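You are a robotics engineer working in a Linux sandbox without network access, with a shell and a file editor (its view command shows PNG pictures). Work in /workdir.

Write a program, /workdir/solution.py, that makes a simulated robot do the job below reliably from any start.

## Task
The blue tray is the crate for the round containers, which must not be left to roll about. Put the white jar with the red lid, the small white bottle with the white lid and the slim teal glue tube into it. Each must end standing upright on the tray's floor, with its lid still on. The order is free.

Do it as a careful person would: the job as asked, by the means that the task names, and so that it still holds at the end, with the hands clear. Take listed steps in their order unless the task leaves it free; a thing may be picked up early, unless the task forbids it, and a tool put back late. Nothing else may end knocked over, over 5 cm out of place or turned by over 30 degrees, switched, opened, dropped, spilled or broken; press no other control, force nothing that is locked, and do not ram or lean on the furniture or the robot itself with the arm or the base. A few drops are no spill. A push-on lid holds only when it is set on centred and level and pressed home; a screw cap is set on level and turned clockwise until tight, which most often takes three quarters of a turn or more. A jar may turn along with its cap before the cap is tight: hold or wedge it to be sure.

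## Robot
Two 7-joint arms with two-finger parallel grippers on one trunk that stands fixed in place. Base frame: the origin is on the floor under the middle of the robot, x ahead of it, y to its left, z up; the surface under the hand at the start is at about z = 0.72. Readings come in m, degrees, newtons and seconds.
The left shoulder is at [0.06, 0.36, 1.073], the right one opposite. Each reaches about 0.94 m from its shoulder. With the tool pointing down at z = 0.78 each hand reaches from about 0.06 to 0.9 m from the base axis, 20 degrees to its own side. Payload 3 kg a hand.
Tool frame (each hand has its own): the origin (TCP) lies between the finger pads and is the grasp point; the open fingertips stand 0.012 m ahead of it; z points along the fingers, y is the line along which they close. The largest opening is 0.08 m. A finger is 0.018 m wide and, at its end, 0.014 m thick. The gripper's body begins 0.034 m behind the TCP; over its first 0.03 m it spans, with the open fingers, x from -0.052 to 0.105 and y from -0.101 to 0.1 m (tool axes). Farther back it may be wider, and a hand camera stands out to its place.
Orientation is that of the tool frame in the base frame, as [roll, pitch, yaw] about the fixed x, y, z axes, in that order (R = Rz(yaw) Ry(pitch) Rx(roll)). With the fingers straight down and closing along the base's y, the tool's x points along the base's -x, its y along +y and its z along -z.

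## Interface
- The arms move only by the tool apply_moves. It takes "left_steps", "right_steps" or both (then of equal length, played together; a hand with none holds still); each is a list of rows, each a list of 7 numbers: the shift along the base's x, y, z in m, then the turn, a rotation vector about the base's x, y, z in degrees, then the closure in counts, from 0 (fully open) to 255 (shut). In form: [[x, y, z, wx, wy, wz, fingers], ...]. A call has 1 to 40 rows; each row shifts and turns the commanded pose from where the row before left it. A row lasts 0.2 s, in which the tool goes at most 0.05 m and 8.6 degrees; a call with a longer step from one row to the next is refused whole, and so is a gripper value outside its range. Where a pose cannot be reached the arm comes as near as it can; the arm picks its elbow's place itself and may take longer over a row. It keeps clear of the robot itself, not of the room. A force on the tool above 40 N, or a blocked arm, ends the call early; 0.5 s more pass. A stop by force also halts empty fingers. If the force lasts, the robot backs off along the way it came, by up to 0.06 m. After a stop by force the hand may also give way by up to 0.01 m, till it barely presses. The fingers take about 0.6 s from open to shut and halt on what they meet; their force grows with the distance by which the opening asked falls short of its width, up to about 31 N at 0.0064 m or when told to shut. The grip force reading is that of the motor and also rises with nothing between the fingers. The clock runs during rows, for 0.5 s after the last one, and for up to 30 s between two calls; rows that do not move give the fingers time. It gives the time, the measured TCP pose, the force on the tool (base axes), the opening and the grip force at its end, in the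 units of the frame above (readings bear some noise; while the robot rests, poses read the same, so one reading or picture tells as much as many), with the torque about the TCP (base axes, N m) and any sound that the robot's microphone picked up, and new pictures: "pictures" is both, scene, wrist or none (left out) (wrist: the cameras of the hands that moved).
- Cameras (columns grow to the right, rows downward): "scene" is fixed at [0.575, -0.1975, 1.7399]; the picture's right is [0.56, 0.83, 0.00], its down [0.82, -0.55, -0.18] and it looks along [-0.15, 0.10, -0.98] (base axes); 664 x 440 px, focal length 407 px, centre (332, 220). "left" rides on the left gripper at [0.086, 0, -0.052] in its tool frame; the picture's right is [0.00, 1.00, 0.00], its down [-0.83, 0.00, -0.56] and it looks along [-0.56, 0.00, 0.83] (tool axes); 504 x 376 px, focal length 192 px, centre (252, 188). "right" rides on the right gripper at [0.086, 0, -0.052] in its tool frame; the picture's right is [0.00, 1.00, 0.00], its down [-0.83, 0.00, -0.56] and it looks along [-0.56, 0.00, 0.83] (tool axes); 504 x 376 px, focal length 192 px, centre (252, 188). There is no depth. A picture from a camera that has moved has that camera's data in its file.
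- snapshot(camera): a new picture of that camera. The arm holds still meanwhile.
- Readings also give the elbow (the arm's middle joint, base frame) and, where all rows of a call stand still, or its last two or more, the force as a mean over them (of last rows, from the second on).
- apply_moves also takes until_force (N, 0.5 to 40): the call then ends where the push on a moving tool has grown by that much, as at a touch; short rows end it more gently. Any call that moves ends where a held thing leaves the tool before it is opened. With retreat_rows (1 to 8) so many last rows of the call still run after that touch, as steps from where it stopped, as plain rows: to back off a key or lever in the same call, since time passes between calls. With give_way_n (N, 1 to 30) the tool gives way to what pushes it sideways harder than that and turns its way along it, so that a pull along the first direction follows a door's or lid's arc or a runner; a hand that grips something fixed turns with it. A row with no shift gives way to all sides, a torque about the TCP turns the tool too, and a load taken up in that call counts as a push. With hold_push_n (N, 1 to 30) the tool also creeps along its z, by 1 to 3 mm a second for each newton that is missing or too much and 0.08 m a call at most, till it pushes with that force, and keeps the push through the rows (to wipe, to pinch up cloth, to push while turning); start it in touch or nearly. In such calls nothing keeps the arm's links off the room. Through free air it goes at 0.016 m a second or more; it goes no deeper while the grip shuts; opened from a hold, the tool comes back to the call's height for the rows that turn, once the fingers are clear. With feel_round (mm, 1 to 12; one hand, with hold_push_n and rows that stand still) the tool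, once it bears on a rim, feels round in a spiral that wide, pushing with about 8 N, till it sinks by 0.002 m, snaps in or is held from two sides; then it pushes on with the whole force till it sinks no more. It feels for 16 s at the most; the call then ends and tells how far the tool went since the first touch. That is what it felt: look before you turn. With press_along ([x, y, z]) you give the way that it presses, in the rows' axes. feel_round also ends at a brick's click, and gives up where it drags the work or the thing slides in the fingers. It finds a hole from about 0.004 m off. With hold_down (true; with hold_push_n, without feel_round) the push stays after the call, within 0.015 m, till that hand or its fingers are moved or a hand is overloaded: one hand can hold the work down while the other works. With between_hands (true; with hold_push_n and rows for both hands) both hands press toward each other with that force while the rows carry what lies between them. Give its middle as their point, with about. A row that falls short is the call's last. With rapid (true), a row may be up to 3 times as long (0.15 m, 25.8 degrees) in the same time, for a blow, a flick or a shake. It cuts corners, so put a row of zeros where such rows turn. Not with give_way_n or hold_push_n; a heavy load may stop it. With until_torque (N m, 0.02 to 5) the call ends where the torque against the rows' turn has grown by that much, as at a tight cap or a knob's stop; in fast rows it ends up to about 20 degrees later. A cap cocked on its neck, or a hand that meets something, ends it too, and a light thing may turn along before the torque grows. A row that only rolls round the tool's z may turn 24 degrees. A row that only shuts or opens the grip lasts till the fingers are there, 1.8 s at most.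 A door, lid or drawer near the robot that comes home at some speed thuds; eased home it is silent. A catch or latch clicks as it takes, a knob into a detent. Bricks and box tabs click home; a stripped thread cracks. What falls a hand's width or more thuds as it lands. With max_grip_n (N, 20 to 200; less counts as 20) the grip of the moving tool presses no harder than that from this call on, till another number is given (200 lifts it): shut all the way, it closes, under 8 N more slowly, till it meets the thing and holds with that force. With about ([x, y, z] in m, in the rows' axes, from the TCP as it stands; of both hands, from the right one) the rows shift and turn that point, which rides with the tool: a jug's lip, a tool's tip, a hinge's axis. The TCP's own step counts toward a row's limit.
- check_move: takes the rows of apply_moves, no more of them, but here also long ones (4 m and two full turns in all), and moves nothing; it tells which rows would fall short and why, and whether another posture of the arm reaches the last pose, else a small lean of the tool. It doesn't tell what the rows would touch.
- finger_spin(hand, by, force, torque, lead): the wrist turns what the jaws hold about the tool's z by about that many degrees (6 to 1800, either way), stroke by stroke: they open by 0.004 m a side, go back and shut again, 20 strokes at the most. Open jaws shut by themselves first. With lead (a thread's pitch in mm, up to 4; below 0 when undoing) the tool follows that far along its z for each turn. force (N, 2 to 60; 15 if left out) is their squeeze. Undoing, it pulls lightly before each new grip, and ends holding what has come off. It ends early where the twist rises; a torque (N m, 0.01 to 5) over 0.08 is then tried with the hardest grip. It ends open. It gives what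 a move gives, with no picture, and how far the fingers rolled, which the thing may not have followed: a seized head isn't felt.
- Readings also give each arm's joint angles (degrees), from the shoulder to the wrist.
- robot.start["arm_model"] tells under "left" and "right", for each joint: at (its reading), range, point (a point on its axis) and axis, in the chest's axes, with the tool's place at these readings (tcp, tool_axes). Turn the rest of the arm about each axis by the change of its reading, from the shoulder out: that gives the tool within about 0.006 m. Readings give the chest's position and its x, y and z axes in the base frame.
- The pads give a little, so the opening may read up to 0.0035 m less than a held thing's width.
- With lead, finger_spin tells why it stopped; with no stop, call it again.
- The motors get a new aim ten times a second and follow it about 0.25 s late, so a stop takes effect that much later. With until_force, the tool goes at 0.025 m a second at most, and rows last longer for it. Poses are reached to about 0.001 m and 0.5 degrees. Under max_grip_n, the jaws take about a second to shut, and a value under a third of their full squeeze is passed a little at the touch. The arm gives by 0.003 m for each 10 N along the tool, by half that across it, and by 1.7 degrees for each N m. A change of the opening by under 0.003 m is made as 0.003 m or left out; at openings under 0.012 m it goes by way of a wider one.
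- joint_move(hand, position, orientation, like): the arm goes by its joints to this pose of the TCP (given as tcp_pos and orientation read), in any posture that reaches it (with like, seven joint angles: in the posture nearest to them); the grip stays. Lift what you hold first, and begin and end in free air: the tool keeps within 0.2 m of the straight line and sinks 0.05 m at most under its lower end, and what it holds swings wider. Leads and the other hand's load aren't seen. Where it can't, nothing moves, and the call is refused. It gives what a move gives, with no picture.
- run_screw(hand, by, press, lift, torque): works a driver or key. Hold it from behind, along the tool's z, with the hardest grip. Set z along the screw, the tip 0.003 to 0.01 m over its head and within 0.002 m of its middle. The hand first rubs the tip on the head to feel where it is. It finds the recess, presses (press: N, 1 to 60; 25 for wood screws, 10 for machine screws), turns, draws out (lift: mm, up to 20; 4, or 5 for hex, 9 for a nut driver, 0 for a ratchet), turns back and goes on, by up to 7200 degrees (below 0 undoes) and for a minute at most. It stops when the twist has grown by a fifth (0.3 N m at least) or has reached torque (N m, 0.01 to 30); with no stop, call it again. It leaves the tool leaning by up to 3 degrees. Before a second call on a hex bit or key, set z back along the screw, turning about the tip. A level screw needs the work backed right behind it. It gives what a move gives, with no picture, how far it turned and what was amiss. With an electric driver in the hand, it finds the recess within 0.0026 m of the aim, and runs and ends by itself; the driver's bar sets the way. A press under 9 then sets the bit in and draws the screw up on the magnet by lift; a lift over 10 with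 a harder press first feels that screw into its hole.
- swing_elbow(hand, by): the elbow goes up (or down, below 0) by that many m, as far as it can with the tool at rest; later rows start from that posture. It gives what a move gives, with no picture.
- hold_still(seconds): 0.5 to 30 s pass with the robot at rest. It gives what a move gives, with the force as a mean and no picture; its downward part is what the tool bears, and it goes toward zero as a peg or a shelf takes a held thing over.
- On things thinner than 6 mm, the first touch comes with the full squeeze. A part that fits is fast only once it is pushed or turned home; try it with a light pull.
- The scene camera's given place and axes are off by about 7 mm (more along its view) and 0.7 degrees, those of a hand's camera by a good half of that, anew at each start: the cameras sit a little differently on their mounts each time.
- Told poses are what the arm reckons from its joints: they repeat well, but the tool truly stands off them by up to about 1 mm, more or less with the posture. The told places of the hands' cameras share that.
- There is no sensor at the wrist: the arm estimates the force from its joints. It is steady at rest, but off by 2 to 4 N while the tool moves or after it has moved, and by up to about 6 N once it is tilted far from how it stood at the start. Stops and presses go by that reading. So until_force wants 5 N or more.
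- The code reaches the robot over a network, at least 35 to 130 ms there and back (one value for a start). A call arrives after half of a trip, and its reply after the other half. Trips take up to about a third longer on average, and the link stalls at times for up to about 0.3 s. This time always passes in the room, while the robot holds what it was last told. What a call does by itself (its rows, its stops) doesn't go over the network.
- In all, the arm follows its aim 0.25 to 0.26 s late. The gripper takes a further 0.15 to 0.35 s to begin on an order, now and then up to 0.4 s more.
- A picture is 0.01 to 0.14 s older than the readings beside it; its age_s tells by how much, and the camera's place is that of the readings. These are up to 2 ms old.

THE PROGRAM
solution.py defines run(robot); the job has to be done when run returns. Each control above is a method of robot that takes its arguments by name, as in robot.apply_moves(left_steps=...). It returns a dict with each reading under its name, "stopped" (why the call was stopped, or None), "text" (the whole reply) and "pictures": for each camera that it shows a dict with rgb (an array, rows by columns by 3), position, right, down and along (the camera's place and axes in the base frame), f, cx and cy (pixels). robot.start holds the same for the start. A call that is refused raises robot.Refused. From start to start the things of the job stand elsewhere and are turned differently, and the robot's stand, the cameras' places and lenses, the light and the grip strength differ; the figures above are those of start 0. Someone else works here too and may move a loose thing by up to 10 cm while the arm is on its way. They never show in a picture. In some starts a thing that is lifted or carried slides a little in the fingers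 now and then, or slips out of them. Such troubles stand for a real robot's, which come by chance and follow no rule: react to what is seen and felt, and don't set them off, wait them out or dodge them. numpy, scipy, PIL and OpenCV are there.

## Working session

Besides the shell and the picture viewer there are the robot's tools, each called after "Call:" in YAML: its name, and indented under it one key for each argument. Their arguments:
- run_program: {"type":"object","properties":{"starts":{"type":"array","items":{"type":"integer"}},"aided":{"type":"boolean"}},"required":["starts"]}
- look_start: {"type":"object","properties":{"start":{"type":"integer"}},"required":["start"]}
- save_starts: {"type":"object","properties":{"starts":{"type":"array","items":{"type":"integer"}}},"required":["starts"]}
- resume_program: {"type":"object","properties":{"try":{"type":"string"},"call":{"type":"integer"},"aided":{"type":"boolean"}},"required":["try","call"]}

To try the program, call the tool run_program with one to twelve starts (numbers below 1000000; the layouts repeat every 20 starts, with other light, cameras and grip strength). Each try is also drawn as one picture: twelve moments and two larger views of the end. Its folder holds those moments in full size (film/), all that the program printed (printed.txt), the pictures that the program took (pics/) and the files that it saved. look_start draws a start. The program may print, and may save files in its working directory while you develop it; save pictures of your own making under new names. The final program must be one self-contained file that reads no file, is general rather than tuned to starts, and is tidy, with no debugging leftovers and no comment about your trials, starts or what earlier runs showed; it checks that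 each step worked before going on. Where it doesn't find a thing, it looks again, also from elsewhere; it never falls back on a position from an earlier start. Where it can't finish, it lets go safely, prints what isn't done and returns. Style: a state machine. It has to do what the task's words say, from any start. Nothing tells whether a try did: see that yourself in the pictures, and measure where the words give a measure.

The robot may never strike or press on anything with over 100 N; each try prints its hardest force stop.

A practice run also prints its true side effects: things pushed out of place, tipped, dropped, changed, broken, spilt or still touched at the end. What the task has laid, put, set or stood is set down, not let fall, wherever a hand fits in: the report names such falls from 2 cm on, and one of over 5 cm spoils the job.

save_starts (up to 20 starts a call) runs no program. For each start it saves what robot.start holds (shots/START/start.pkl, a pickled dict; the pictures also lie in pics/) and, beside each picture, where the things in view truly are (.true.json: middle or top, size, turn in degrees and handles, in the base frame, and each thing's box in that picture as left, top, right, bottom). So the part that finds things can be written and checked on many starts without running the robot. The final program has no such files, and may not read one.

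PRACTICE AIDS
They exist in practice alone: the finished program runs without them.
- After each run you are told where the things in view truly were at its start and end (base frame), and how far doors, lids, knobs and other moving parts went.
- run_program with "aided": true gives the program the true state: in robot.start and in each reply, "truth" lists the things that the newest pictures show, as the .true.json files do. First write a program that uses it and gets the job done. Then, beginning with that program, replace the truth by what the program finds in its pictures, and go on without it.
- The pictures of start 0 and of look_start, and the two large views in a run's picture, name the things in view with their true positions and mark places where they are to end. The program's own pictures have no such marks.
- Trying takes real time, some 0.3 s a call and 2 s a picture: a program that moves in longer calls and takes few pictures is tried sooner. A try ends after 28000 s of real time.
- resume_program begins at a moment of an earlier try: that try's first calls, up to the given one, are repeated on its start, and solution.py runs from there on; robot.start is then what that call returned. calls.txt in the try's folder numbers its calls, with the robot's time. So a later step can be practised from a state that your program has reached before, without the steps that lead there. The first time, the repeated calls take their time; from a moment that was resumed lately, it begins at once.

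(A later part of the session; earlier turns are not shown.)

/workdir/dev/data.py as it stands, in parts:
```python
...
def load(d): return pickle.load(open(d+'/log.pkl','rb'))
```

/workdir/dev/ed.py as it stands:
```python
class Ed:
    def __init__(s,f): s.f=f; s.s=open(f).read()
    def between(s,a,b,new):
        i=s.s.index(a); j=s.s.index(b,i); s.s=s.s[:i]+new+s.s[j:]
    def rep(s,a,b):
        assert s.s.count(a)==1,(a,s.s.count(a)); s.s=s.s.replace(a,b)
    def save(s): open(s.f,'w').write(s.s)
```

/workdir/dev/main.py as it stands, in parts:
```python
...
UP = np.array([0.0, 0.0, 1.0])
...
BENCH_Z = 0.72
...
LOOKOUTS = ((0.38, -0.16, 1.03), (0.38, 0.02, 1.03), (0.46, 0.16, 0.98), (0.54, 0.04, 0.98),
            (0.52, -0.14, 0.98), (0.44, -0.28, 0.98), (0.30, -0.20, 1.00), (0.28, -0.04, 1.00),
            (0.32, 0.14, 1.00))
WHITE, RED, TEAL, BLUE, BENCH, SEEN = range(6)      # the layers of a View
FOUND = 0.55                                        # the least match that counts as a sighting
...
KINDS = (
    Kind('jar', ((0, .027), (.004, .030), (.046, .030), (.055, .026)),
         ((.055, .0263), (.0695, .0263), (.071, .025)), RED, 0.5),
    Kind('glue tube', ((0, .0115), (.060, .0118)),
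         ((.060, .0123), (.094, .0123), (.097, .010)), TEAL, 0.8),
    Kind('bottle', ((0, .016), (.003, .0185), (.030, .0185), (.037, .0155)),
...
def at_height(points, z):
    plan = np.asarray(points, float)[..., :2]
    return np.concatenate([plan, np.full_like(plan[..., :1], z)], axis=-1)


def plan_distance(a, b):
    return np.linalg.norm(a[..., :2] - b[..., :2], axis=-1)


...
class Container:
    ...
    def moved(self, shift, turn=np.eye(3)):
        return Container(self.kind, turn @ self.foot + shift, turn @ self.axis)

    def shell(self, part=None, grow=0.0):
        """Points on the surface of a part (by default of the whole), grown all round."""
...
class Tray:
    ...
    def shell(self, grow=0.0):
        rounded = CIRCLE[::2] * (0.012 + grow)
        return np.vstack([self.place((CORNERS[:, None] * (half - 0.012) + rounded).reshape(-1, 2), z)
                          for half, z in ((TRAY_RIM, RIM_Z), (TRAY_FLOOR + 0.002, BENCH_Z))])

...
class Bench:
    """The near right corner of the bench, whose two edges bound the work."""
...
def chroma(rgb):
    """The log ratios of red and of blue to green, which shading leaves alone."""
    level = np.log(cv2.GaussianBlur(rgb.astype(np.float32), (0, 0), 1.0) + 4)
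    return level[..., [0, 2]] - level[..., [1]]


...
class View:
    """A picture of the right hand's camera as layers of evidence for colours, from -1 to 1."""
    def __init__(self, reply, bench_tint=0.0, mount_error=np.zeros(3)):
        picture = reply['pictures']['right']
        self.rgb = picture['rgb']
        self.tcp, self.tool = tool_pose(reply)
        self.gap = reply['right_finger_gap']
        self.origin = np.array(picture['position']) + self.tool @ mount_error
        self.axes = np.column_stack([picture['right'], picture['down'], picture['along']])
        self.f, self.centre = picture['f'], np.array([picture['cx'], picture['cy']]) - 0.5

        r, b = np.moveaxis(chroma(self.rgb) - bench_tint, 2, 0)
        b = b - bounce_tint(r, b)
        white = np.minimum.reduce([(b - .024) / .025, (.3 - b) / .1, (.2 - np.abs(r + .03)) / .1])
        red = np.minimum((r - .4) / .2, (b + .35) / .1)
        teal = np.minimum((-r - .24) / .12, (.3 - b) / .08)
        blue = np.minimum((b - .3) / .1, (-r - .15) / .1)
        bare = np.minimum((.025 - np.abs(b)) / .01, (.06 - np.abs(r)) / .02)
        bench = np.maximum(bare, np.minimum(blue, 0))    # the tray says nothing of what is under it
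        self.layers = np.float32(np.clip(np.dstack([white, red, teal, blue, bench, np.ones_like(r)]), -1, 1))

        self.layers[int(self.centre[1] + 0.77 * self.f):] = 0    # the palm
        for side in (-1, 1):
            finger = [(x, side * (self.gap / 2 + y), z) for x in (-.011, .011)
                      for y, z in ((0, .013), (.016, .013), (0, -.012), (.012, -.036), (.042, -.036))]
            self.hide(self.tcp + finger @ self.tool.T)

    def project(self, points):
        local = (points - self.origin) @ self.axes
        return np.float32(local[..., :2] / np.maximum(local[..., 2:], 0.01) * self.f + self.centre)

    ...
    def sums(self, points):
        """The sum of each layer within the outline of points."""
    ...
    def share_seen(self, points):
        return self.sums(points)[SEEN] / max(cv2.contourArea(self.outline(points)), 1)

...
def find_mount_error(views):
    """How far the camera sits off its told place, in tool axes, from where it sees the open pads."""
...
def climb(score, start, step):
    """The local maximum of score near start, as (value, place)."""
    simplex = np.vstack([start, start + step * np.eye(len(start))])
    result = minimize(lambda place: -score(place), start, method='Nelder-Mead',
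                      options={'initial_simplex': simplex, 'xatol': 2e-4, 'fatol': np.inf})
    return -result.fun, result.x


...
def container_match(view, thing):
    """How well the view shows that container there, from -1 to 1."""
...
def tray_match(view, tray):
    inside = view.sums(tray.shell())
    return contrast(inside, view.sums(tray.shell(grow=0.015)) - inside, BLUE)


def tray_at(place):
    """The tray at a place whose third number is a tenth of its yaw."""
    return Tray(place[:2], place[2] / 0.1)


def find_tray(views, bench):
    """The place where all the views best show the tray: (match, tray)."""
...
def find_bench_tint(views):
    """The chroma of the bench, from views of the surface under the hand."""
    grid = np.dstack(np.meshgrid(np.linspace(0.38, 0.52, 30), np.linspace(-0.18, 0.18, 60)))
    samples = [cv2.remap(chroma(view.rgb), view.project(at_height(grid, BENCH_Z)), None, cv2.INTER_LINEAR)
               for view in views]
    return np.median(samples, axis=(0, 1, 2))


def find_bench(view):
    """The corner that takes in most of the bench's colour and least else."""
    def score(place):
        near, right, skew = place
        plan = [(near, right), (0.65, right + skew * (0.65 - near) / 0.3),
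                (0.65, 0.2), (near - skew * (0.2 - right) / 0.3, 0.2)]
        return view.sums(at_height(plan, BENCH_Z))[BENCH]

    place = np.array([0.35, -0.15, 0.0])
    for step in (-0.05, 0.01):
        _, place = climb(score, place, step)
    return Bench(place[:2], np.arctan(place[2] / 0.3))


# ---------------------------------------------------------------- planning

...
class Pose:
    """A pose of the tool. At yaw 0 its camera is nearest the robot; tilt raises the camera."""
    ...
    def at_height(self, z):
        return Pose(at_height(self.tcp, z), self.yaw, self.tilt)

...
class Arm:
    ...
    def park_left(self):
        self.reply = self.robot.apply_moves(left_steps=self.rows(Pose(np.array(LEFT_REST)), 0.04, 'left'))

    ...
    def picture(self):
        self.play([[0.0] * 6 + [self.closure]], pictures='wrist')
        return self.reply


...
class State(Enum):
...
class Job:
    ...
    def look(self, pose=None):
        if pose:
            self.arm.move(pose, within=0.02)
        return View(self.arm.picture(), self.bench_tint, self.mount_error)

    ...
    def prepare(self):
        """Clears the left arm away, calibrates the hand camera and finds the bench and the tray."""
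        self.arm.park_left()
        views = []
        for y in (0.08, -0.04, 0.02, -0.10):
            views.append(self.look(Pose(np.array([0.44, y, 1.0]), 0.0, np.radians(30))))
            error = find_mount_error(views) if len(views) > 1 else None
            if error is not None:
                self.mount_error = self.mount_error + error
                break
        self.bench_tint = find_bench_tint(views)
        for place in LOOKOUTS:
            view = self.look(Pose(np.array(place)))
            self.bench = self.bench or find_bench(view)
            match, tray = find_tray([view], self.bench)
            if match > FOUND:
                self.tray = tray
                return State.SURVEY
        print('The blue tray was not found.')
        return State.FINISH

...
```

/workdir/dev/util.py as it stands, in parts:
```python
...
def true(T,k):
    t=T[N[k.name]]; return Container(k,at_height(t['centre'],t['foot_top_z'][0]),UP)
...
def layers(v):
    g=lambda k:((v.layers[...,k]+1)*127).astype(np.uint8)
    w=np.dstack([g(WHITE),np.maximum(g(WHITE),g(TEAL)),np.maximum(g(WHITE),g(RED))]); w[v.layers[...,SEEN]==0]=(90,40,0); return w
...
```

```bash
cd /workdir && ls runs/018_start117/pics | head -40 | tr '\n' ' '; python - <<'E'
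from PIL import Image
import glob
fs=sorted(glob.glob('runs/018_start117/pics/*right.png'))
print(len(fs))
sel=[fs[i] for i in (0,1,2,3,4,6)]
W=Image.new('RGB',(504*3,376*2))
for j,f in enumerate(sel): W.paste(Image.open(f),(504*(j%3),376*(j//3)))
W.save('dev/a.png')
E
cat $(ls runs/018_start117/pics/*right.json | sed -n 3p) | tr -d ' \n'
```

```text
000_left.json 000_left.png 000_right.json 000_right.png 000_scene.json 000_scene.png 004_right.json 004_right.png 006_right.json 006_right.png 008_right.json 008_right.png 011_right.json 011_right.png 013_right.json 013_right.png 016_right.json 016_right.png 018_right.json 018_right.png 021_right.json 021_right.png 023_right.json 023_right.png 026_right.json 026_right.png 028_right.json 028_right.png 12
{"position":[0.3917,-0.04,1.0887],"right":[0.0012,1.0,-0.0033],"down":[0.997,-0.001,0.0777],"along":[0.0777,-0.0034,-0.997],"f":192.1,"cx":252.0,"cy":188.0,"age_s":0.028}
```

View /workdir/dev/a.png

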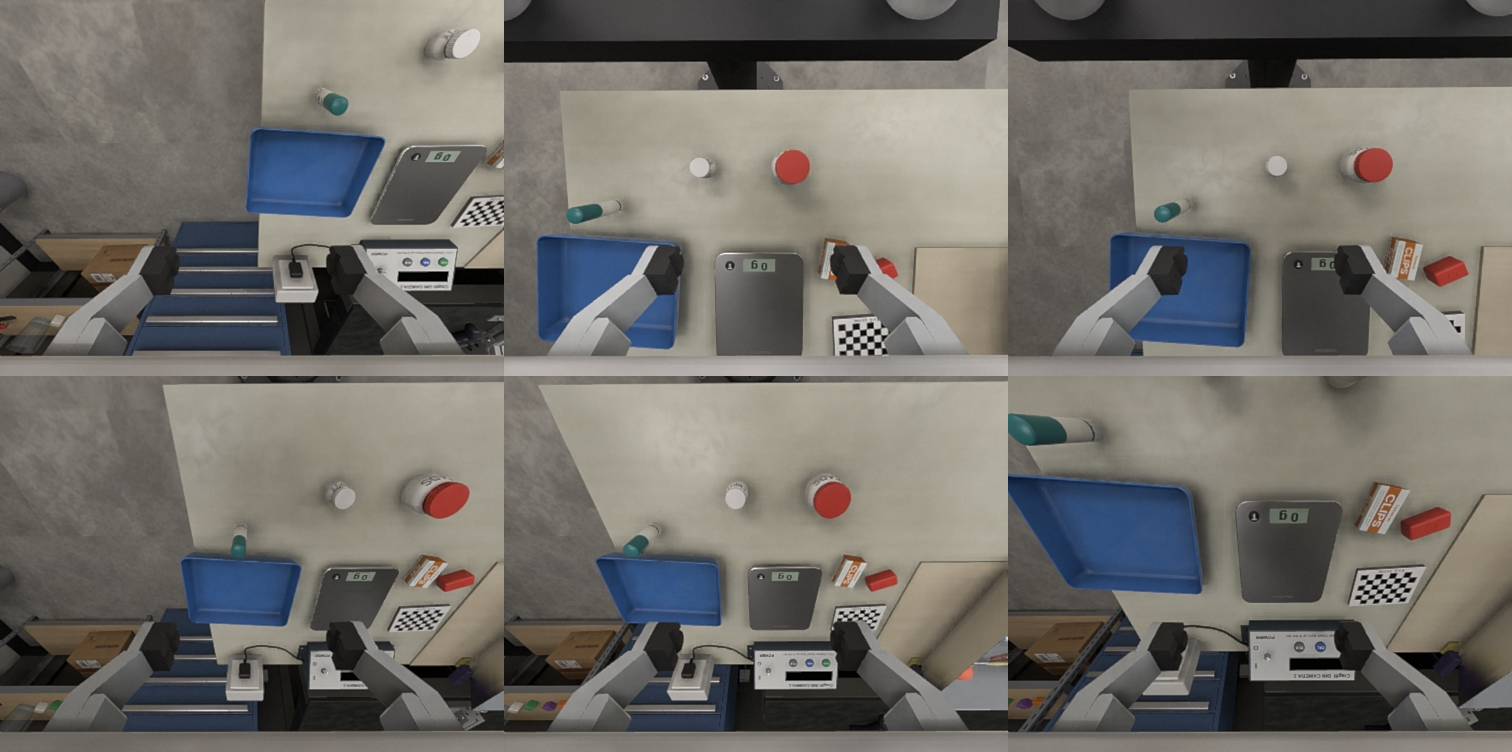

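```bash
cd /workdir && cat dev/main.py dev/tail.py > solution.py
```

```text
(no output)
```

Call:
run_program:
  starts: [117]
  aided: true

```text
start 117: the program ran to its end; ended at 35 s after 24 calls; force stops 0; side effects: none; picture: runs/019_start117/film.png
truly, at the start (base frame, m): bead pot middle [0.381, 0.137, 0.754], turned -90.0 degrees; sorting tray top [0.605, -0.189, 0.724], turned 176.0 degrees; pill bottle middle [0.381, -0.013, 0.745], turned -90.0 degrees; glue stick middle [0.451, -0.183, 0.768], turned 25.0 degrees; clip box middle [0.555, 0.228, 0.733], turned -10.0 degrees; kitchen scale middle [0.65, 0.085, 0.729], turned -90.0 degrees; long toy block middle [0.58, 0.31, 0.735], turned -65.0 degrees; kitchen scale tare button middle [0.564, 0.03, 0.739], slid to -0.0 (shut 0.0, open 0.002); sorting tray middle [0.605, -0.189, 0.74], turned 176.0 degrees; checker board middle [0.725, 0.3, 0.725], turned -86.0 degrees; bead pot lid middle [0.381, 0.137, 0.785], turned -90.0 degrees; CAL button middle [0.872, 0.18, 0.771], slid to -0.0 (shut 0.0, open 0.002); SCAN button middle [0.872, 0.23, 0.771], slid to -0.0 (shut 0.0, open 0.002); CLR button middle [0.872, 0.13, 0.771], slid to -0.0 (shut 0.0, open 0.002); pill bottle lid middle [0.381, -0.013, 0.767], turned -90.0 degrees
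truly, at the end (base frame, m): bead pot middle [0.381, 0.137, 0.754], turned -90.0 degrees; sorting tray top [0.605, -0.189, 0.724], turned 176.0 degrees; pill bottle middle [0.381, -0.013, 0.745], turned -90.0 degrees; glue stick middle [0.451, -0.183, 0.768], turned 25.0 degrees; sorting tray middle [0.605, -0.189, 0.74], turned 176.0 degrees; pill bottle lid middle [0.381, -0.013, 0.767], turned -90.0 degrees
truly, parts that move: kitchen scale tare button slides from 0 (shut) to 2 (open) mm: -0 at the start, -0 to -0 on the way, -0 at the end; CAL button slides from 0 (shut) to 2 (open) mm: -0 at the start, -0 to -0 on the way, -0 at the end; SCAN button slides from 0 (shut) to 2 (open) mm: -0 at the start, -0 to -0 on the way, -0 at the end; CLR button slides from 0 (shut) to 2 (open) mm: -0 at the start, -0 to -0 on the way, -0 at the end
The blue tray was not found.
Not done: the jar was not seen standing in the tray.
Not done: the glue tube was not seen standing in the tray.
Not done: the bottle was not seen standing in the tray.
```

```bash
cd /workdir && cp dev/main.py solution.py; grep -v "apply\|truth" runs/019_start117/out.txt | cut -c1-160 | head -20; cat dev/data.py
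```

```text
PREPARE
      mount [ 0.00256123 -0.00053476 -0.00243861]
      bench Bench(corner=array([ 0.42698699, -0.32739225]), yaw=np.float64(0.8947854365292663))
      tray -1.0 None
      tray -1.0 None
      tray -1.0 None
      tray -1.0 None
      tray -1.0 None
      tray -1.0 None
      tray -1.0 None
      tray -1.0 None
      tray -1.0 None
FINISH
import pickle, glob, numpy as np
def runs(pat='runs/00[234]_*'):
    return sorted(glob.glob(pat), key=lambda d:(int(d.split('start')[1]), d))
def load(d): return pickle.load(open(d+'/log.pkl','rb'))
```

```bash
cd /workdir && cat > dev/t23.py <<'E'
import sys; sys.path.insert(0,'dev')
from main import *
from data import load
from PIL import Image
log=load('runs/019_start117')
vs=[View(r) for _,r,_ in log[:2]]; err=find_mount_error(vs); tint=find_bench_tint(vs); print(tint)
v=View(log[2][1],tint,err)
c=chroma(v.rgb)-tint
g=lambda a:np.uint8(np.clip(a*127+128,0,255))
im=np.hstack([g(v.layers[...,BENCH]),g(c[...,0]/.1),g(c[...,1]/.1)])
Image.fromarray(im).save('dev/a.png')
def score(place):
    near, right, skew = place
    plan = [(near, right), (0.65, right + skew * (0.65 - near) / 0.3),(0.65, 0.2), (near - skew * (0.2 - right) / 0.3, 0.2)]
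    return v.sums(at_height(plan, BENCH_Z))[BENCH]
print(score((.232,-.289,0)),score((.427,-.327,np.tan(.895)*.3)),score((.35,-.15,0)))
E
python dev/t23.py
```

```text
[ 0.03102702 -0.09714618]
36620.934 34480.67 9635.969
```

View /workdir/dev/a.png

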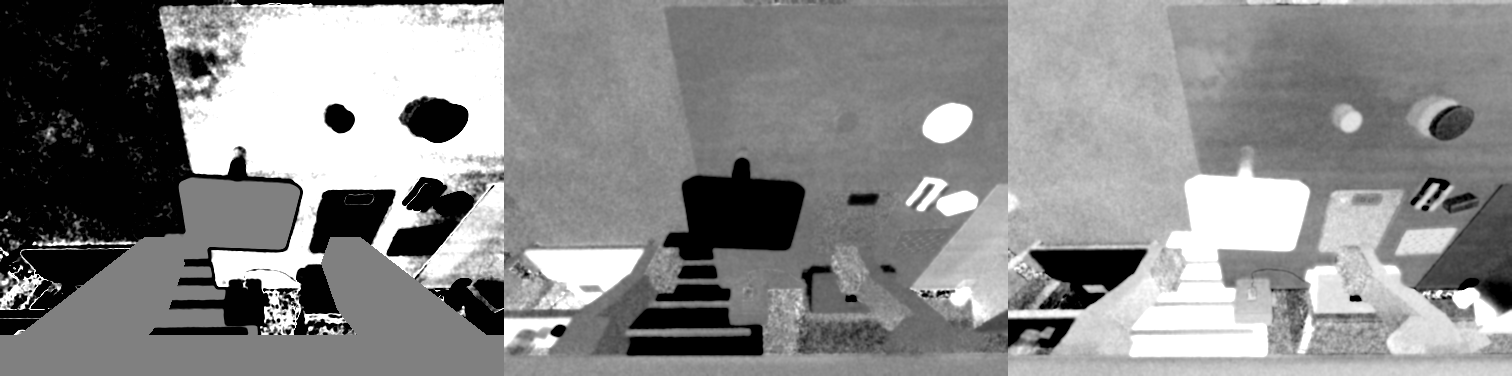

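```bash
cd /workdir && cp dev/main.py dev/main_v3.py && python - <<'E'
import sys; sys.path.insert(0,'dev')
from ed import Ed
e=Ed('dev/main.py')
e.between('def find_bench(view):','# ---------------------------------------------------------------- planning','''def find_bench(views):
    """The corner that takes in most of the bench's colour and least else, over all the views."""
    def score(place):
        near, right, skew = place
        plan = [(near, right), (0.65, right + skew * (0.65 - near) / 0.3),
                (0.65, 0.2), (near - skew * (0.2 - right) / 0.3, 0.2)]
        return sum(view.sums(at_height(plan, BENCH_Z))[BENCH] for view in views)

    corners = itertools.product(np.arange(0.1, 0.45, 0.03), np.arange(-0.55, -0.1, 0.03), [0.0])
    _, place = climb(score, np.array(max(corners, key=score)), 0.01)
    return Bench(place[:2], np.arctan(place[2] / 0.3))


''')
e.between('''        self.arm.park_left()
''','''        print('The blue tray was not found.')''','''        self.arm.park_left()
        views = []
        for y in (0.08, -0.04, 0.02, -0.10):
            views.append(self.look(Pose(np.array([0.44, y, 1.0]), 0.0, np.radians(30))))
            error = find_mount_error(views) if len(views) > 1 else None
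            if error is not None:
                self.mount_error = self.mount_error + error
                break
        self.bench_tint = find_bench_tint(views)
        views = [View(view.reply, self.bench_tint, self.mount_error) for view in views]
        for place in LOOKOUTS:
            views.append(self.look(Pose(np.array(place))))
            self.bench = find_bench(views)
            match, tray = find_tray(views[-1:], self.bench)
            if match > FOUND:
                self.tray = tray
                return State.SURVEY
''')
e.rep("""        self.rgb = picture['rgb']
""","""        self.reply, self.rgb = reply, picture['rgb']
""")
e.save()
E
cat > dev/t24.py <<'E'
import sys,glob,re,time; sys.path.insert(0,'dev')
from main import *
import main_v3
from data import load
done={}
for d in sorted(glob.glob('runs/0*/log.pkl'),reverse=True):
    s=int(re.search(r'start(\d+)',d)[1])
    if s in done or int(d[5:8])<5: continue
    log=load(d[:-8]); pre=[(r,T) for t,r,T in log if t.startswith('prepare')]
    if len(pre)<3: continue
    vs=[View(r) for r,_ in pre[:-1][:2]]; err=find_mount_error(vs); tint=find_bench_tint(vs)
    if err is None: print(s,'no mount'); err=np.zeros(3)
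    k=next(i for i,(r,_) in enumerate(pre) if abs(r['right_orientation'][1])<5)
    vs=[View(r,tint,err) for r,_ in pre[:k+1]]
    j=np.array(pre[k][1]['bead pot']['centre'][:2]); t0=time.time()
    a,b=main_v3.find_bench(vs[-1]),find_bench(vs)
    done[s]=[*(a.corner-j-(-.15,-.426)),a.yaw,*(b.corner-j-(-.15,-.426)),b.yaw,time.time()-t0,find_tray(vs[-1:],b)[0]]
A=np.array(list(done.values())); print(len(A)); np.set_printoptions(precision=3,suppress=True,linewidth=150)
print(np.percentile(A,[0,5,50,95,100],axis=0))
for s,v in done.items():
    if max(abs(v[3]),abs(v[4]))>.012 or abs(v[5])>.04: print(s,np.array(v))
E
python dev/t24.py
```

```text
62
[[-0.111 -0.038 -0.018 -0.013 -0.008 -0.025  0.052  0.737]
 [-0.026 -0.009 -0.012 -0.003 -0.005 -0.011  0.052  0.755]
 [-0.     0.    -0.     0.001 -0.     0.001  0.056  0.851]
 [ 0.004  0.004  0.077  0.004  0.002  0.014  0.062  0.937]
 [ 0.196  0.005  0.895  0.005  0.005  0.022  0.063  0.946]]
62 [ 0.001 -0.014  0.149 -0.013  0.004 -0.025  0.053  0.849]
```

Call:
save_starts:
  starts: [200,201,202,203,204,205,206,207,208,209,210,211,212,213,214,215,216,217,218,219]

```text
shots/200: start.pkl, pics/000_scene.true.json, pics/000_right.true.json, pics/000_left.true.json
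shots/201: start.pkl, pics/000_scene.true.json, pics/000_right.true.json, pics/000_left.true.json
shots/202: start.pkl, pics/000_scene.true.json, pics/000_right.true.json, pics/000_left.true.json
shots/203: start.pkl, pics/000_scene.true.json, pics/000_right.true.json, pics/000_left.true.json
shots/204: start.pkl, pics/000_scene.true.json, pics/000_right.true.json, pics/000_left.true.json
shots/205: start.pkl, pics/000_scene.true.json, pics/000_right.true.json, pics/000_left.true.json
shots/206: start.pkl, pics/000_scene.true.json, pics/000_right.true.json, pics/000_left.true.json
shots/207: start.pkl, pics/000_scene.true.json, pics/000_right.true.json, pics/000_left.true.json
shots/208: start.pkl, pics/000_scene.true.json, pics/000_right.true.json, pics/000_left.true.json
shots/209: start.pkl, pics/000_scene.true.json, pics/000_right.true.json, pics/000_left.true.json
shots/210: start.pkl, pics/000_scene.true.json, pics/000_right.true.json, pics/000_left.true.json
shots/211: start.pkl, pics/000_scene.true.json, pics/000_right.true.json, pics/000_left.true.json
shots/212: start.pkl, pics/000_scene.true.json, pics/000_right.true.json, pics/000_left.true.json
shots/213: start.pkl, pics/000_scene.true.json, pics/000_right.true.json, pics/000_left.true.json
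shots/214: start.pkl, pics/000_scene.true.json, pics/000_right.true.json, pics/000_left.true.json
shots/215: start.pkl, pics/000_scene.true.json, pics/000_right.true.json, pics/000_left.true.json
shots/216: start.pkl, pics/000_scene.true.json, pics/000_right.true.json, pics/000_left.true.json
shots/217: start.pkl, pics/000_scene.true.json, pics/000_right.true.json, pics/000_left.true.json
shots/218: start.pkl, pics/000_scene.true.json, pics/000_right.true.json, pics/000_left.true.json
shots/219: start.pkl, pics/000_scene.true.json, pics/000_right.true.json, pics/000_left.true.json
```

```bash
cd /workdir && cp dev/main.py solution.py; ls shots | wc -l; ls shots/200 shots/200/pics; head -c 700 shots/200/pics/000_left.true.json
```

```text
40
shots/200:
pics
start.pkl

shots/200/pics:
000_left.json
000_left.png
000_left.true.json
000_right.json
000_right.png
000_right.true.json
000_scene.json
000_scene.png
000_scene.true.json
{"time_s": 0.0, "things": [{"name": "bead pot", "centre": [0.431, 0.087, 0.754], "size": [0.06, 0.06, 0.068], "yaw": -90.0, "tilt": 0, "foot_top_z": [0.72, 0.788], "box": [236, 18, 265, 86]}, {"name": "sorting tray", "top": [0.621, -0.219, 0.724], "size": [0.178, 0.228], "yaw": -68.0}, {"name": "pill bottle", "centre": [0.431, -0.063, 0.745], "size": [0.037, 0.037, 0.05], "yaw": -90.0, "tilt": 0, "foot_top_z": [0.72, 0.77], "box": [91, 32, 131, 73]}, {"name": "glue stick", "centre": [0.302, -0.222, 0.768], "size": [0.025, 0.024, 0.097], "yaw": 74.0, "tilt": 0, "foot_top_z": [0.72, 0.817]}, {"name": "bead pot lid", "centre": [0.431, 0.087, 0.785], "size": [0.053, 0.052, 0.012], "yaw": -90.0, 
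```

Call:
save_starts:
  starts: [220,221,222,223,224,225,226,227,228,229,230,231,232,233,234,235,236,237,238,239]

```text
shots/220: start.pkl, pics/000_scene.true.json, pics/000_right.true.json, pics/000_left.true.json
shots/221: start.pkl, pics/000_scene.true.json, pics/000_right.true.json, pics/000_left.true.json
shots/222: start.pkl, pics/000_scene.true.json, pics/000_right.true.json, pics/000_left.true.json
shots/223: start.pkl, pics/000_scene.true.json, pics/000_right.true.json, pics/000_left.true.json
shots/224: start.pkl, pics/000_scene.true.json, pics/000_right.true.json, pics/000_left.true.json
shots/225: start.pkl, pics/000_scene.true.json, pics/000_right.true.json, pics/000_left.true.json
shots/226: start.pkl, pics/000_scene.true.json, pics/000_right.true.json, pics/000_left.true.json
shots/227: start.pkl, pics/000_scene.true.json, pics/000_right.true.json, pics/000_left.true.json
shots/228: start.pkl, pics/000_scene.true.json, pics/000_right.true.json, pics/000_left.true.json
shots/229: start.pkl, pics/000_scene.true.json, pics/000_right.true.json, pics/000_left.true.json
shots/230: start.pkl, pics/000_scene.true.json, pics/000_right.true.json, pics/000_left.true.json
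shots/231: start.pkl, pics/000_scene.true.json, pics/000_right.true.json, pics/000_left.true.json
shots/232: start.pkl, pics/000_scene.true.json, pics/000_right.true.json, pics/000_left.true.json
shots/233: start.pkl, pics/000_scene.true.json, pics/000_right.true.json, pics/000_left.true.json
shots/234: start.pkl, pics/000_scene.true.json, pics/000_right.true.json, pics/000_left.true.json
shots/235: start.pkl, pics/000_scene.true.json, pics/000_right.true.json, pics/000_left.true.json
shots/236: start.pkl, pics/000_scene.true.json, pics/000_right.true.json, pics/000_left.true.json
shots/237: start.pkl, pics/000_scene.true.json, pics/000_right.true.json, pics/000_left.true.json
shots/238: start.pkl, pics/000_scene.true.json, pics/000_right.true.json, pics/000_left.true.json
shots/239: start.pkl, pics/000_scene.true.json, pics/000_right.true.json, pics/000_left.true.json
```

Call:
save_starts:
  starts: [240,241,242,243,244,245,246,247,248,249,250,251,252,253,254,255,256,257,258,259]

```text
shots/240: start.pkl, pics/000_scene.true.json, pics/000_right.true.json, pics/000_left.true.json
shots/241: start.pkl, pics/000_scene.true.json, pics/000_right.true.json, pics/000_left.true.json
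shots/242: start.pkl, pics/000_scene.true.json, pics/000_right.true.json, pics/000_left.true.json
shots/243: start.pkl, pics/000_scene.true.json, pics/000_right.true.json, pics/000_left.true.json
shots/244: start.pkl, pics/000_scene.true.json, pics/000_right.true.json, pics/000_left.true.json
shots/245: start.pkl, pics/000_scene.true.json, pics/000_right.true.json, pics/000_left.true.json
shots/246: start.pkl, pics/000_scene.true.json, pics/000_right.true.json, pics/000_left.true.json
shots/247: start.pkl, pics/000_scene.true.json, pics/000_right.true.json, pics/000_left.true.json
shots/248: start.pkl, pics/000_scene.true.json, pics/000_right.true.json, pics/000_left.true.json
shots/249: start.pkl, pics/000_scene.true.json, pics/000_right.true.json, pics/000_left.true.json
shots/250: start.pkl, pics/000_scene.true.json, pics/000_right.true.json, pics/000_left.true.json
shots/251: start.pkl, pics/000_scene.true.json, pics/000_right.true.json, pics/000_left.true.json
shots/252: start.pkl, pics/000_scene.true.json, pics/000_right.true.json, pics/000_left.true.json
shots/253: start.pkl, pics/000_scene.true.json, pics/000_right.true.json, pics/000_left.true.json
shots/254: start.pkl, pics/000_scene.true.json, pics/000_right.true.json, pics/000_left.true.json
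shots/255: start.pkl, pics/000_scene.true.json, pics/000_right.true.json, pics/000_left.true.json
shots/256: start.pkl, pics/000_scene.true.json, pics/000_right.true.json, pics/000_left.true.json
shots/257: start.pkl, pics/000_scene.true.json, pics/000_right.true.json, pics/000_left.true.json
shots/258: start.pkl, pics/000_scene.true.json, pics/000_right.true.json, pics/000_left.true.json
shots/259: start.pkl, pics/000_scene.true.json, pics/000_right.true.json, pics/000_left.true.json
```

Call:
save_starts:
  starts: [260,261,262,263,264,265,266,267,268,269,270,271,272,273,274,275,276,277,278,279]

```text
shots/260: start.pkl, pics/000_scene.true.json, pics/000_right.true.json, pics/000_left.true.json
shots/261: start.pkl, pics/000_scene.true.json, pics/000_right.true.json, pics/000_left.true.json
shots/262: start.pkl, pics/000_scene.true.json, pics/000_right.true.json, pics/000_left.true.json
shots/263: start.pkl, pics/000_scene.true.json, pics/000_right.true.json, pics/000_left.true.json
shots/264: start.pkl, pics/000_scene.true.json, pics/000_right.true.json, pics/000_left.true.json
shots/265: start.pkl, pics/000_scene.true.json, pics/000_right.true.json, pics/000_left.true.json
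shots/266: start.pkl, pics/000_scene.true.json, pics/000_right.true.json, pics/000_left.true.json
shots/267: start.pkl, pics/000_scene.true.json, pics/000_right.true.json, pics/000_left.true.json
shots/268: start.pkl, pics/000_scene.true.json, pics/000_right.true.json, pics/000_left.true.json
shots/269: start.pkl, pics/000_scene.true.json, pics/000_right.true.json, pics/000_left.true.json
shots/270: start.pkl, pics/000_scene.true.json, pics/000_right.true.json, pics/000_left.true.json
shots/271: start.pkl, pics/000_scene.true.json, pics/000_right.true.json, pics/000_left.true.json
shots/272: start.pkl, pics/000_scene.true.json, pics/000_right.true.json, pics/000_left.true.json
shots/273: start.pkl, pics/000_scene.true.json, pics/000_right.true.json, pics/000_left.true.json
shots/274: start.pkl, pics/000_scene.true.json, pics/000_right.true.json, pics/000_left.true.json
shots/275: start.pkl, pics/000_scene.true.json, pics/000_right.true.json, pics/000_left.true.json
shots/276: start.pkl, pics/000_scene.true.json, pics/000_right.true.json, pics/000_left.true.json
shots/277: start.pkl, pics/000_scene.true.json, pics/000_right.true.json, pics/000_left.true.json
shots/278: start.pkl, pics/000_scene.true.json, pics/000_right.true.json, pics/000_left.true.json
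shots/279: start.pkl, pics/000_scene.true.json, pics/000_right.true.json, pics/000_left.true.json
```

Call:
save_starts:
  starts: [280,281,282,283,284,285,286,287,288,289,290,291,292,293,294,295,296,297,298,299]

```text
shots/280: start.pkl, pics/000_scene.true.json, pics/000_right.true.json, pics/000_left.true.json
shots/281: start.pkl, pics/000_scene.true.json, pics/000_right.true.json, pics/000_left.true.json
shots/282: start.pkl, pics/000_scene.true.json, pics/000_right.true.json, pics/000_left.true.json
shots/283: start.pkl, pics/000_scene.true.json, pics/000_right.true.json, pics/000_left.true.json
shots/284: start.pkl, pics/000_scene.true.json, pics/000_right.true.json, pics/000_left.true.json
shots/285: start.pkl, pics/000_scene.true.json, pics/000_right.true.json, pics/000_left.true.json
shots/286: start.pkl, pics/000_scene.true.json, pics/000_right.true.json, pics/000_left.true.json
shots/287: start.pkl, pics/000_scene.true.json, pics/000_right.true.json, pics/000_left.true.json
shots/288: start.pkl, pics/000_scene.true.json, pics/000_right.true.json, pics/000_left.true.json
shots/289: start.pkl, pics/000_scene.true.json, pics/000_right.true.json, pics/000_left.true.json
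shots/290: start.pkl, pics/000_scene.true.json, pics/000_right.true.json, pics/000_left.true.json
shots/291: start.pkl, pics/000_scene.true.json, pics/000_right.true.json, pics/000_left.true.json
shots/292: start.pkl, pics/000_scene.true.json, pics/000_right.true.json, pics/000_left.true.json
shots/293: start.pkl, pics/000_scene.true.json, pics/000_right.true.json, pics/000_left.true.json
shots/294: start.pkl, pics/000_scene.true.json, pics/000_right.true.json, pics/000_left.true.json
shots/295: start.pkl, pics/000_scene.true.json, pics/000_right.true.json, pics/000_left.true.json
shots/296: start.pkl, pics/000_scene.true.json, pics/000_right.true.json, pics/000_left.true.json
shots/297: start.pkl, pics/000_scene.true.json, pics/000_right.true.json, pics/000_left.true.json
shots/298: start.pkl, pics/000_scene.true.json, pics/000_right.true.json, pics/000_left.true.json
shots/299: start.pkl, pics/000_scene.true.json, pics/000_right.true.json, pics/000_left.true.json
```

Call:
save_starts:
  starts: [300,301,302,303,304,305,306,307,308,309,310,311,312,313,314,315,316,317,318,319]

```text
shots/300: start.pkl, pics/000_scene.true.json, pics/000_right.true.json, pics/000_left.true.json
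shots/301: start.pkl, pics/000_scene.true.json, pics/000_right.true.json, pics/000_left.true.json
shots/302: start.pkl, pics/000_scene.true.json, pics/000_right.true.json, pics/000_left.true.json
shots/303: start.pkl, pics/000_scene.true.json, pics/000_right.true.json, pics/000_left.true.json
shots/304: start.pkl, pics/000_scene.true.json, pics/000_right.true.json, pics/000_left.true.json
shots/305: start.pkl, pics/000_scene.true.json, pics/000_right.true.json, pics/000_left.true.json
shots/306: start.pkl, pics/000_scene.true.json, pics/000_right.true.json, pics/000_left.true.json
shots/307: start.pkl, pics/000_scene.true.json, pics/000_right.true.json, pics/000_left.true.json
shots/308: start.pkl, pics/000_scene.true.json, pics/000_right.true.json, pics/000_left.true.json
shots/309: start.pkl, pics/000_scene.true.json, pics/000_right.true.json, pics/000_left.true.json
shots/310: start.pkl, pics/000_scene.true.json, pics/000_right.true.json, pics/000_left.true.json
shots/311: start.pkl, pics/000_scene.true.json, pics/000_right.true.json, pics/000_left.true.json
shots/312: start.pkl, pics/000_scene.true.json, pics/000_right.true.json, pics/000_left.true.json
shots/313: start.pkl, pics/000_scene.true.json, pics/000_right.true.json, pics/000_left.true.json
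shots/314: start.pkl, pics/000_scene.true.json, pics/000_right.true.json, pics/000_left.true.json
shots/315: start.pkl, pics/000_scene.true.json, pics/000_right.true.json, pics/000_left.true.json
shots/316: start.pkl, pics/000_scene.true.json, pics/000_right.true.json, pics/000_left.true.json
shots/317: start.pkl, pics/000_scene.true.json, pics/000_right.true.json, pics/000_left.true.json
shots/318: start.pkl, pics/000_scene.true.json, pics/000_right.true.json, pics/000_left.true.json
shots/319: start.pkl, pics/000_scene.true.json, pics/000_right.true.json, pics/000_left.true.json
```

Call:
save_starts:
  starts: [320,321,322,323,324,325,326,327,328,329,330,331,332,333,334,335,336,337,338,339]

```text
shots/320: start.pkl, pics/000_scene.true.json, pics/000_right.true.json, pics/000_left.true.json
shots/321: start.pkl, pics/000_scene.true.json, pics/000_right.true.json, pics/000_left.true.json
shots/322: start.pkl, pics/000_scene.true.json, pics/000_right.true.json, pics/000_left.true.json
shots/323: start.pkl, pics/000_scene.true.json, pics/000_right.true.json, pics/000_left.true.json
shots/324: start.pkl, pics/000_scene.true.json, pics/000_right.true.json, pics/000_left.true.json
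shots/325: start.pkl, pics/000_scene.true.json, pics/000_right.true.json, pics/000_left.true.json
shots/326: start.pkl, pics/000_scene.true.json, pics/000_right.true.json, pics/000_left.true.json
shots/327: start.pkl, pics/000_scene.true.json, pics/000_right.true.json, pics/000_left.true.json
shots/328: start.pkl, pics/000_scene.true.json, pics/000_right.true.json, pics/000_left.true.json
shots/329: start.pkl, pics/000_scene.true.json, pics/000_right.true.json, pics/000_left.true.json
shots/330: start.pkl, pics/000_scene.true.json, pics/000_right.true.json, pics/000_left.true.json
shots/331: start.pkl, pics/000_scene.true.json, pics/000_right.true.json, pics/000_left.true.json
shots/332: start.pkl, pics/000_scene.true.json, pics/000_right.true.json, pics/000_left.true.json
shots/333: start.pkl, pics/000_scene.true.json, pics/000_right.true.json, pics/000_left.true.json
shots/334: start.pkl, pics/000_scene.true.json, pics/000_right.true.json, pics/000_left.true.json
shots/335: start.pkl, pics/000_scene.true.json, pics/000_right.true.json, pics/000_left.true.json
shots/336: start.pkl, pics/000_scene.true.json, pics/000_right.true.json, pics/000_left.true.json
shots/337: start.pkl, pics/000_scene.true.json, pics/000_right.true.json, pics/000_left.true.json
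shots/338: start.pkl, pics/000_scene.true.json, pics/000_right.true.json, pics/000_left.true.json
shots/339: start.pkl, pics/000_scene.true.json, pics/000_right.true.json, pics/000_left.true.json
```

```bash
cd /workdir && cat > dev/t25.py <<'E'
import sys,glob,json,pickle; sys.path.insert(0,'dev')
from main import *
N=dict(zip(('bead pot','glue stick','pill bottle'),KINDS)); out=[]
for d in sorted(glob.glob('shots/*'),key=lambda d:int(d[6:])):
    st=pickle.load(open(d+'/start.pkl','rb')); T={}
    for c in ('scene','left','right'):
        for t in json.load(open(f'{d}/pics/000_{c}.true.json'))['things']:
            if 'centre' in t: T[t['name']]=t
            elif 'top' in t: T['tray']=t
    for c in ('left','right'):
        r={'pictures':{'right':st['pictures'][c]},**{'right'+k:st[c+k] for k in ('_tcp_pos','_orientation','_finger_gap')}}
        v=View(r)
        if 'bead pot' not in T: continue
        j=np.array(T['bead pot']['centre'][:2])
        g=at_height(np.dstack(np.meshgrid(np.linspace(j[0]-.1,j[0]+.1,40),np.linspace(j[1]-.4,j[1]+.1,80))),BENCH_Z); p=v.project(g)
        ok=(p[...,0]>2)&(p[...,0]<500)&(p[...,1]>2)&(p[...,1]<230)
        if ok.sum()<400: continue
        tint=np.median(cv2.remap(chroma(v.rgb),p,None,cv2.INTER_LINEAR)[ok],axis=0); v=View(r,tint)
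        for n,k in N.items():
            if n in T:
                th=Container(k,at_height(T[n]['centre'],BENCH_Z),UP)
                if v.share_seen(th.shell(grow=.008))>.97 and (n!='pill bottle' or 'glue stick' not in T or plan_distance(th.foot,np.array(T['glue stick']['centre']))>.09):
                    m,s=climb(lambda s:container_match(v,th.moved(at_height(s,0))),np.zeros(2),.005); out.append((k.name,m,d[6:],c,np.round(tint,3)))
        if 'tray' in T:
            for a in (0,):
                tr=Tray(np.array(T['tray']['top'][:2]),np.radians(T['tray']['yaw']))
                if v.share_seen(tr.shell())>.8: out.append(('tray',climb(lambda p:tray_match(v,tray_at(p)),at_height(tr.centre,tr.yaw*.1),.01)[0],d[6:],c,np.round(tint,3)))
for k in ('jar','glue tube','bottle','tray'):
    o=sorted([x for x in out if x[0]==k],key=lambda x:x[1]); print(k,len(o),np.round(np.percentile([x[1] for x in o],[0,2,10,50,100]),2),[(round(float(x[1]),2),x[2],x[3]) for x in o[:6]])
print(np.percentile([x[4] for x in out],[0,50,100],axis=0))
E
python dev/t25.py
```

```text
jar 57 [0.49 0.52 0.58 0.72 0.82] [(0.49, '330', 'left'), (0.52, '200', 'left'), (0.52, '273', 'left'), (0.54, '5', 'left'), (0.55, '8', 'left'), (0.55, '248', 'left')]
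glue tube 88 [0.58 0.61 0.67 0.71 0.86] [(0.58, '296', 'right'), (0.6, '12', 'right'), (0.62, '211', 'right'), (0.62, '258', 'right'), (0.64, '327', 'right'), (0.64, '267', 'right')]
bottle 96 [0.48 0.5  0.6  0.7  0.81] [(0.48, '18', 'left'), (0.48, '320', 'left'), (0.5, '272', 'left'), (0.51, '280', 'left'), (0.52, '338', 'left'), (0.55, '307', 'left')]
tray 232 [0.45 0.79 0.84 0.93 0.99] [(0.45, '244', 'right'), (0.74, '316', 'right'), (0.74, '276', 'right'), (0.78, '323', 'right'), (0.78, '296', 'right'), (0.79, '303', 'right')]
[[-0.29499999 -0.21699999]
 [ 0.016      -0.096     ]
 [ 0.12        0.149     ]]
```

```bash
cd /workdir && cat > dev/shots.py <<'E'
import sys,glob,json,pickle; sys.path.insert(0,'dev')
import numpy as np, cv2
def shot(M,s,c):
    d=f'shots/{s}'; st=pickle.load(open(d+'/start.pkl','rb')); T={}
    for cc in ('scene','left','right'):
        for t in json.load(open(f'{d}/pics/000_{cc}.true.json'))['things']:
            if 'centre' in t: T[t['name']]=t
            elif 'top' in t: T['tray']=t
    if 'bead pot' not in T: return None
    r={'pictures':{'right':st['pictures'][c]},**{'right'+k:st[c+k] for k in ('_tcp_pos','_orientation','_finger_gap')}}
    v=M.View(r); j=np.array(T['bead pot']['centre'][:2])
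    g=M.at_height(np.dstack(np.meshgrid(np.linspace(j[0]-.1,j[0]+.1,40),np.linspace(j[1]-.4,j[1]+.1,80))),M.BENCH_Z); p=v.project(g)
    ok=(p[...,0]>2)&(p[...,0]<500)&(p[...,1]>2)&(p[...,1]<230)
    if ok.sum()<900: return None
    tint=np.median(cv2.remap(M.chroma(v.rgb),p,None,cv2.INTER_LINEAR)[ok],axis=0)
    return M.View(r,tint),tint,T
E
cat > dev/t26.py <<'E'
import sys; sys.path.insert(0,'dev')
import main as M; from shots import *
from PIL import Image
rows=[]
for s in (18,320,272,280,330,200):
    v,tint,T=shot(M,s,'left'); g=lambda a:np.repeat(np.uint8(np.clip(a*127+128,0,255))[...,None],3,2)
    rows.append(np.hstack([v.rgb[:150],g(v.layers[:150,:,0]),g((M.chroma(v.rgb)-tint)[:150,:,1]/.1)])); print(s,tint)
Image.fromarray(np.vstack(rows)).save('dev/a.png')
E
python dev/t26.py
```

```text
18 [ 0.02014886 -0.05628372]
320 [ 0.01877222 -0.13348103]
272 [-0.00958485 -0.06936666]
280 [-0.07899164 -0.04529682]
330 [ 0.00511174 -0.08882426]
200 [-0.00500626 -0.10381584]
```

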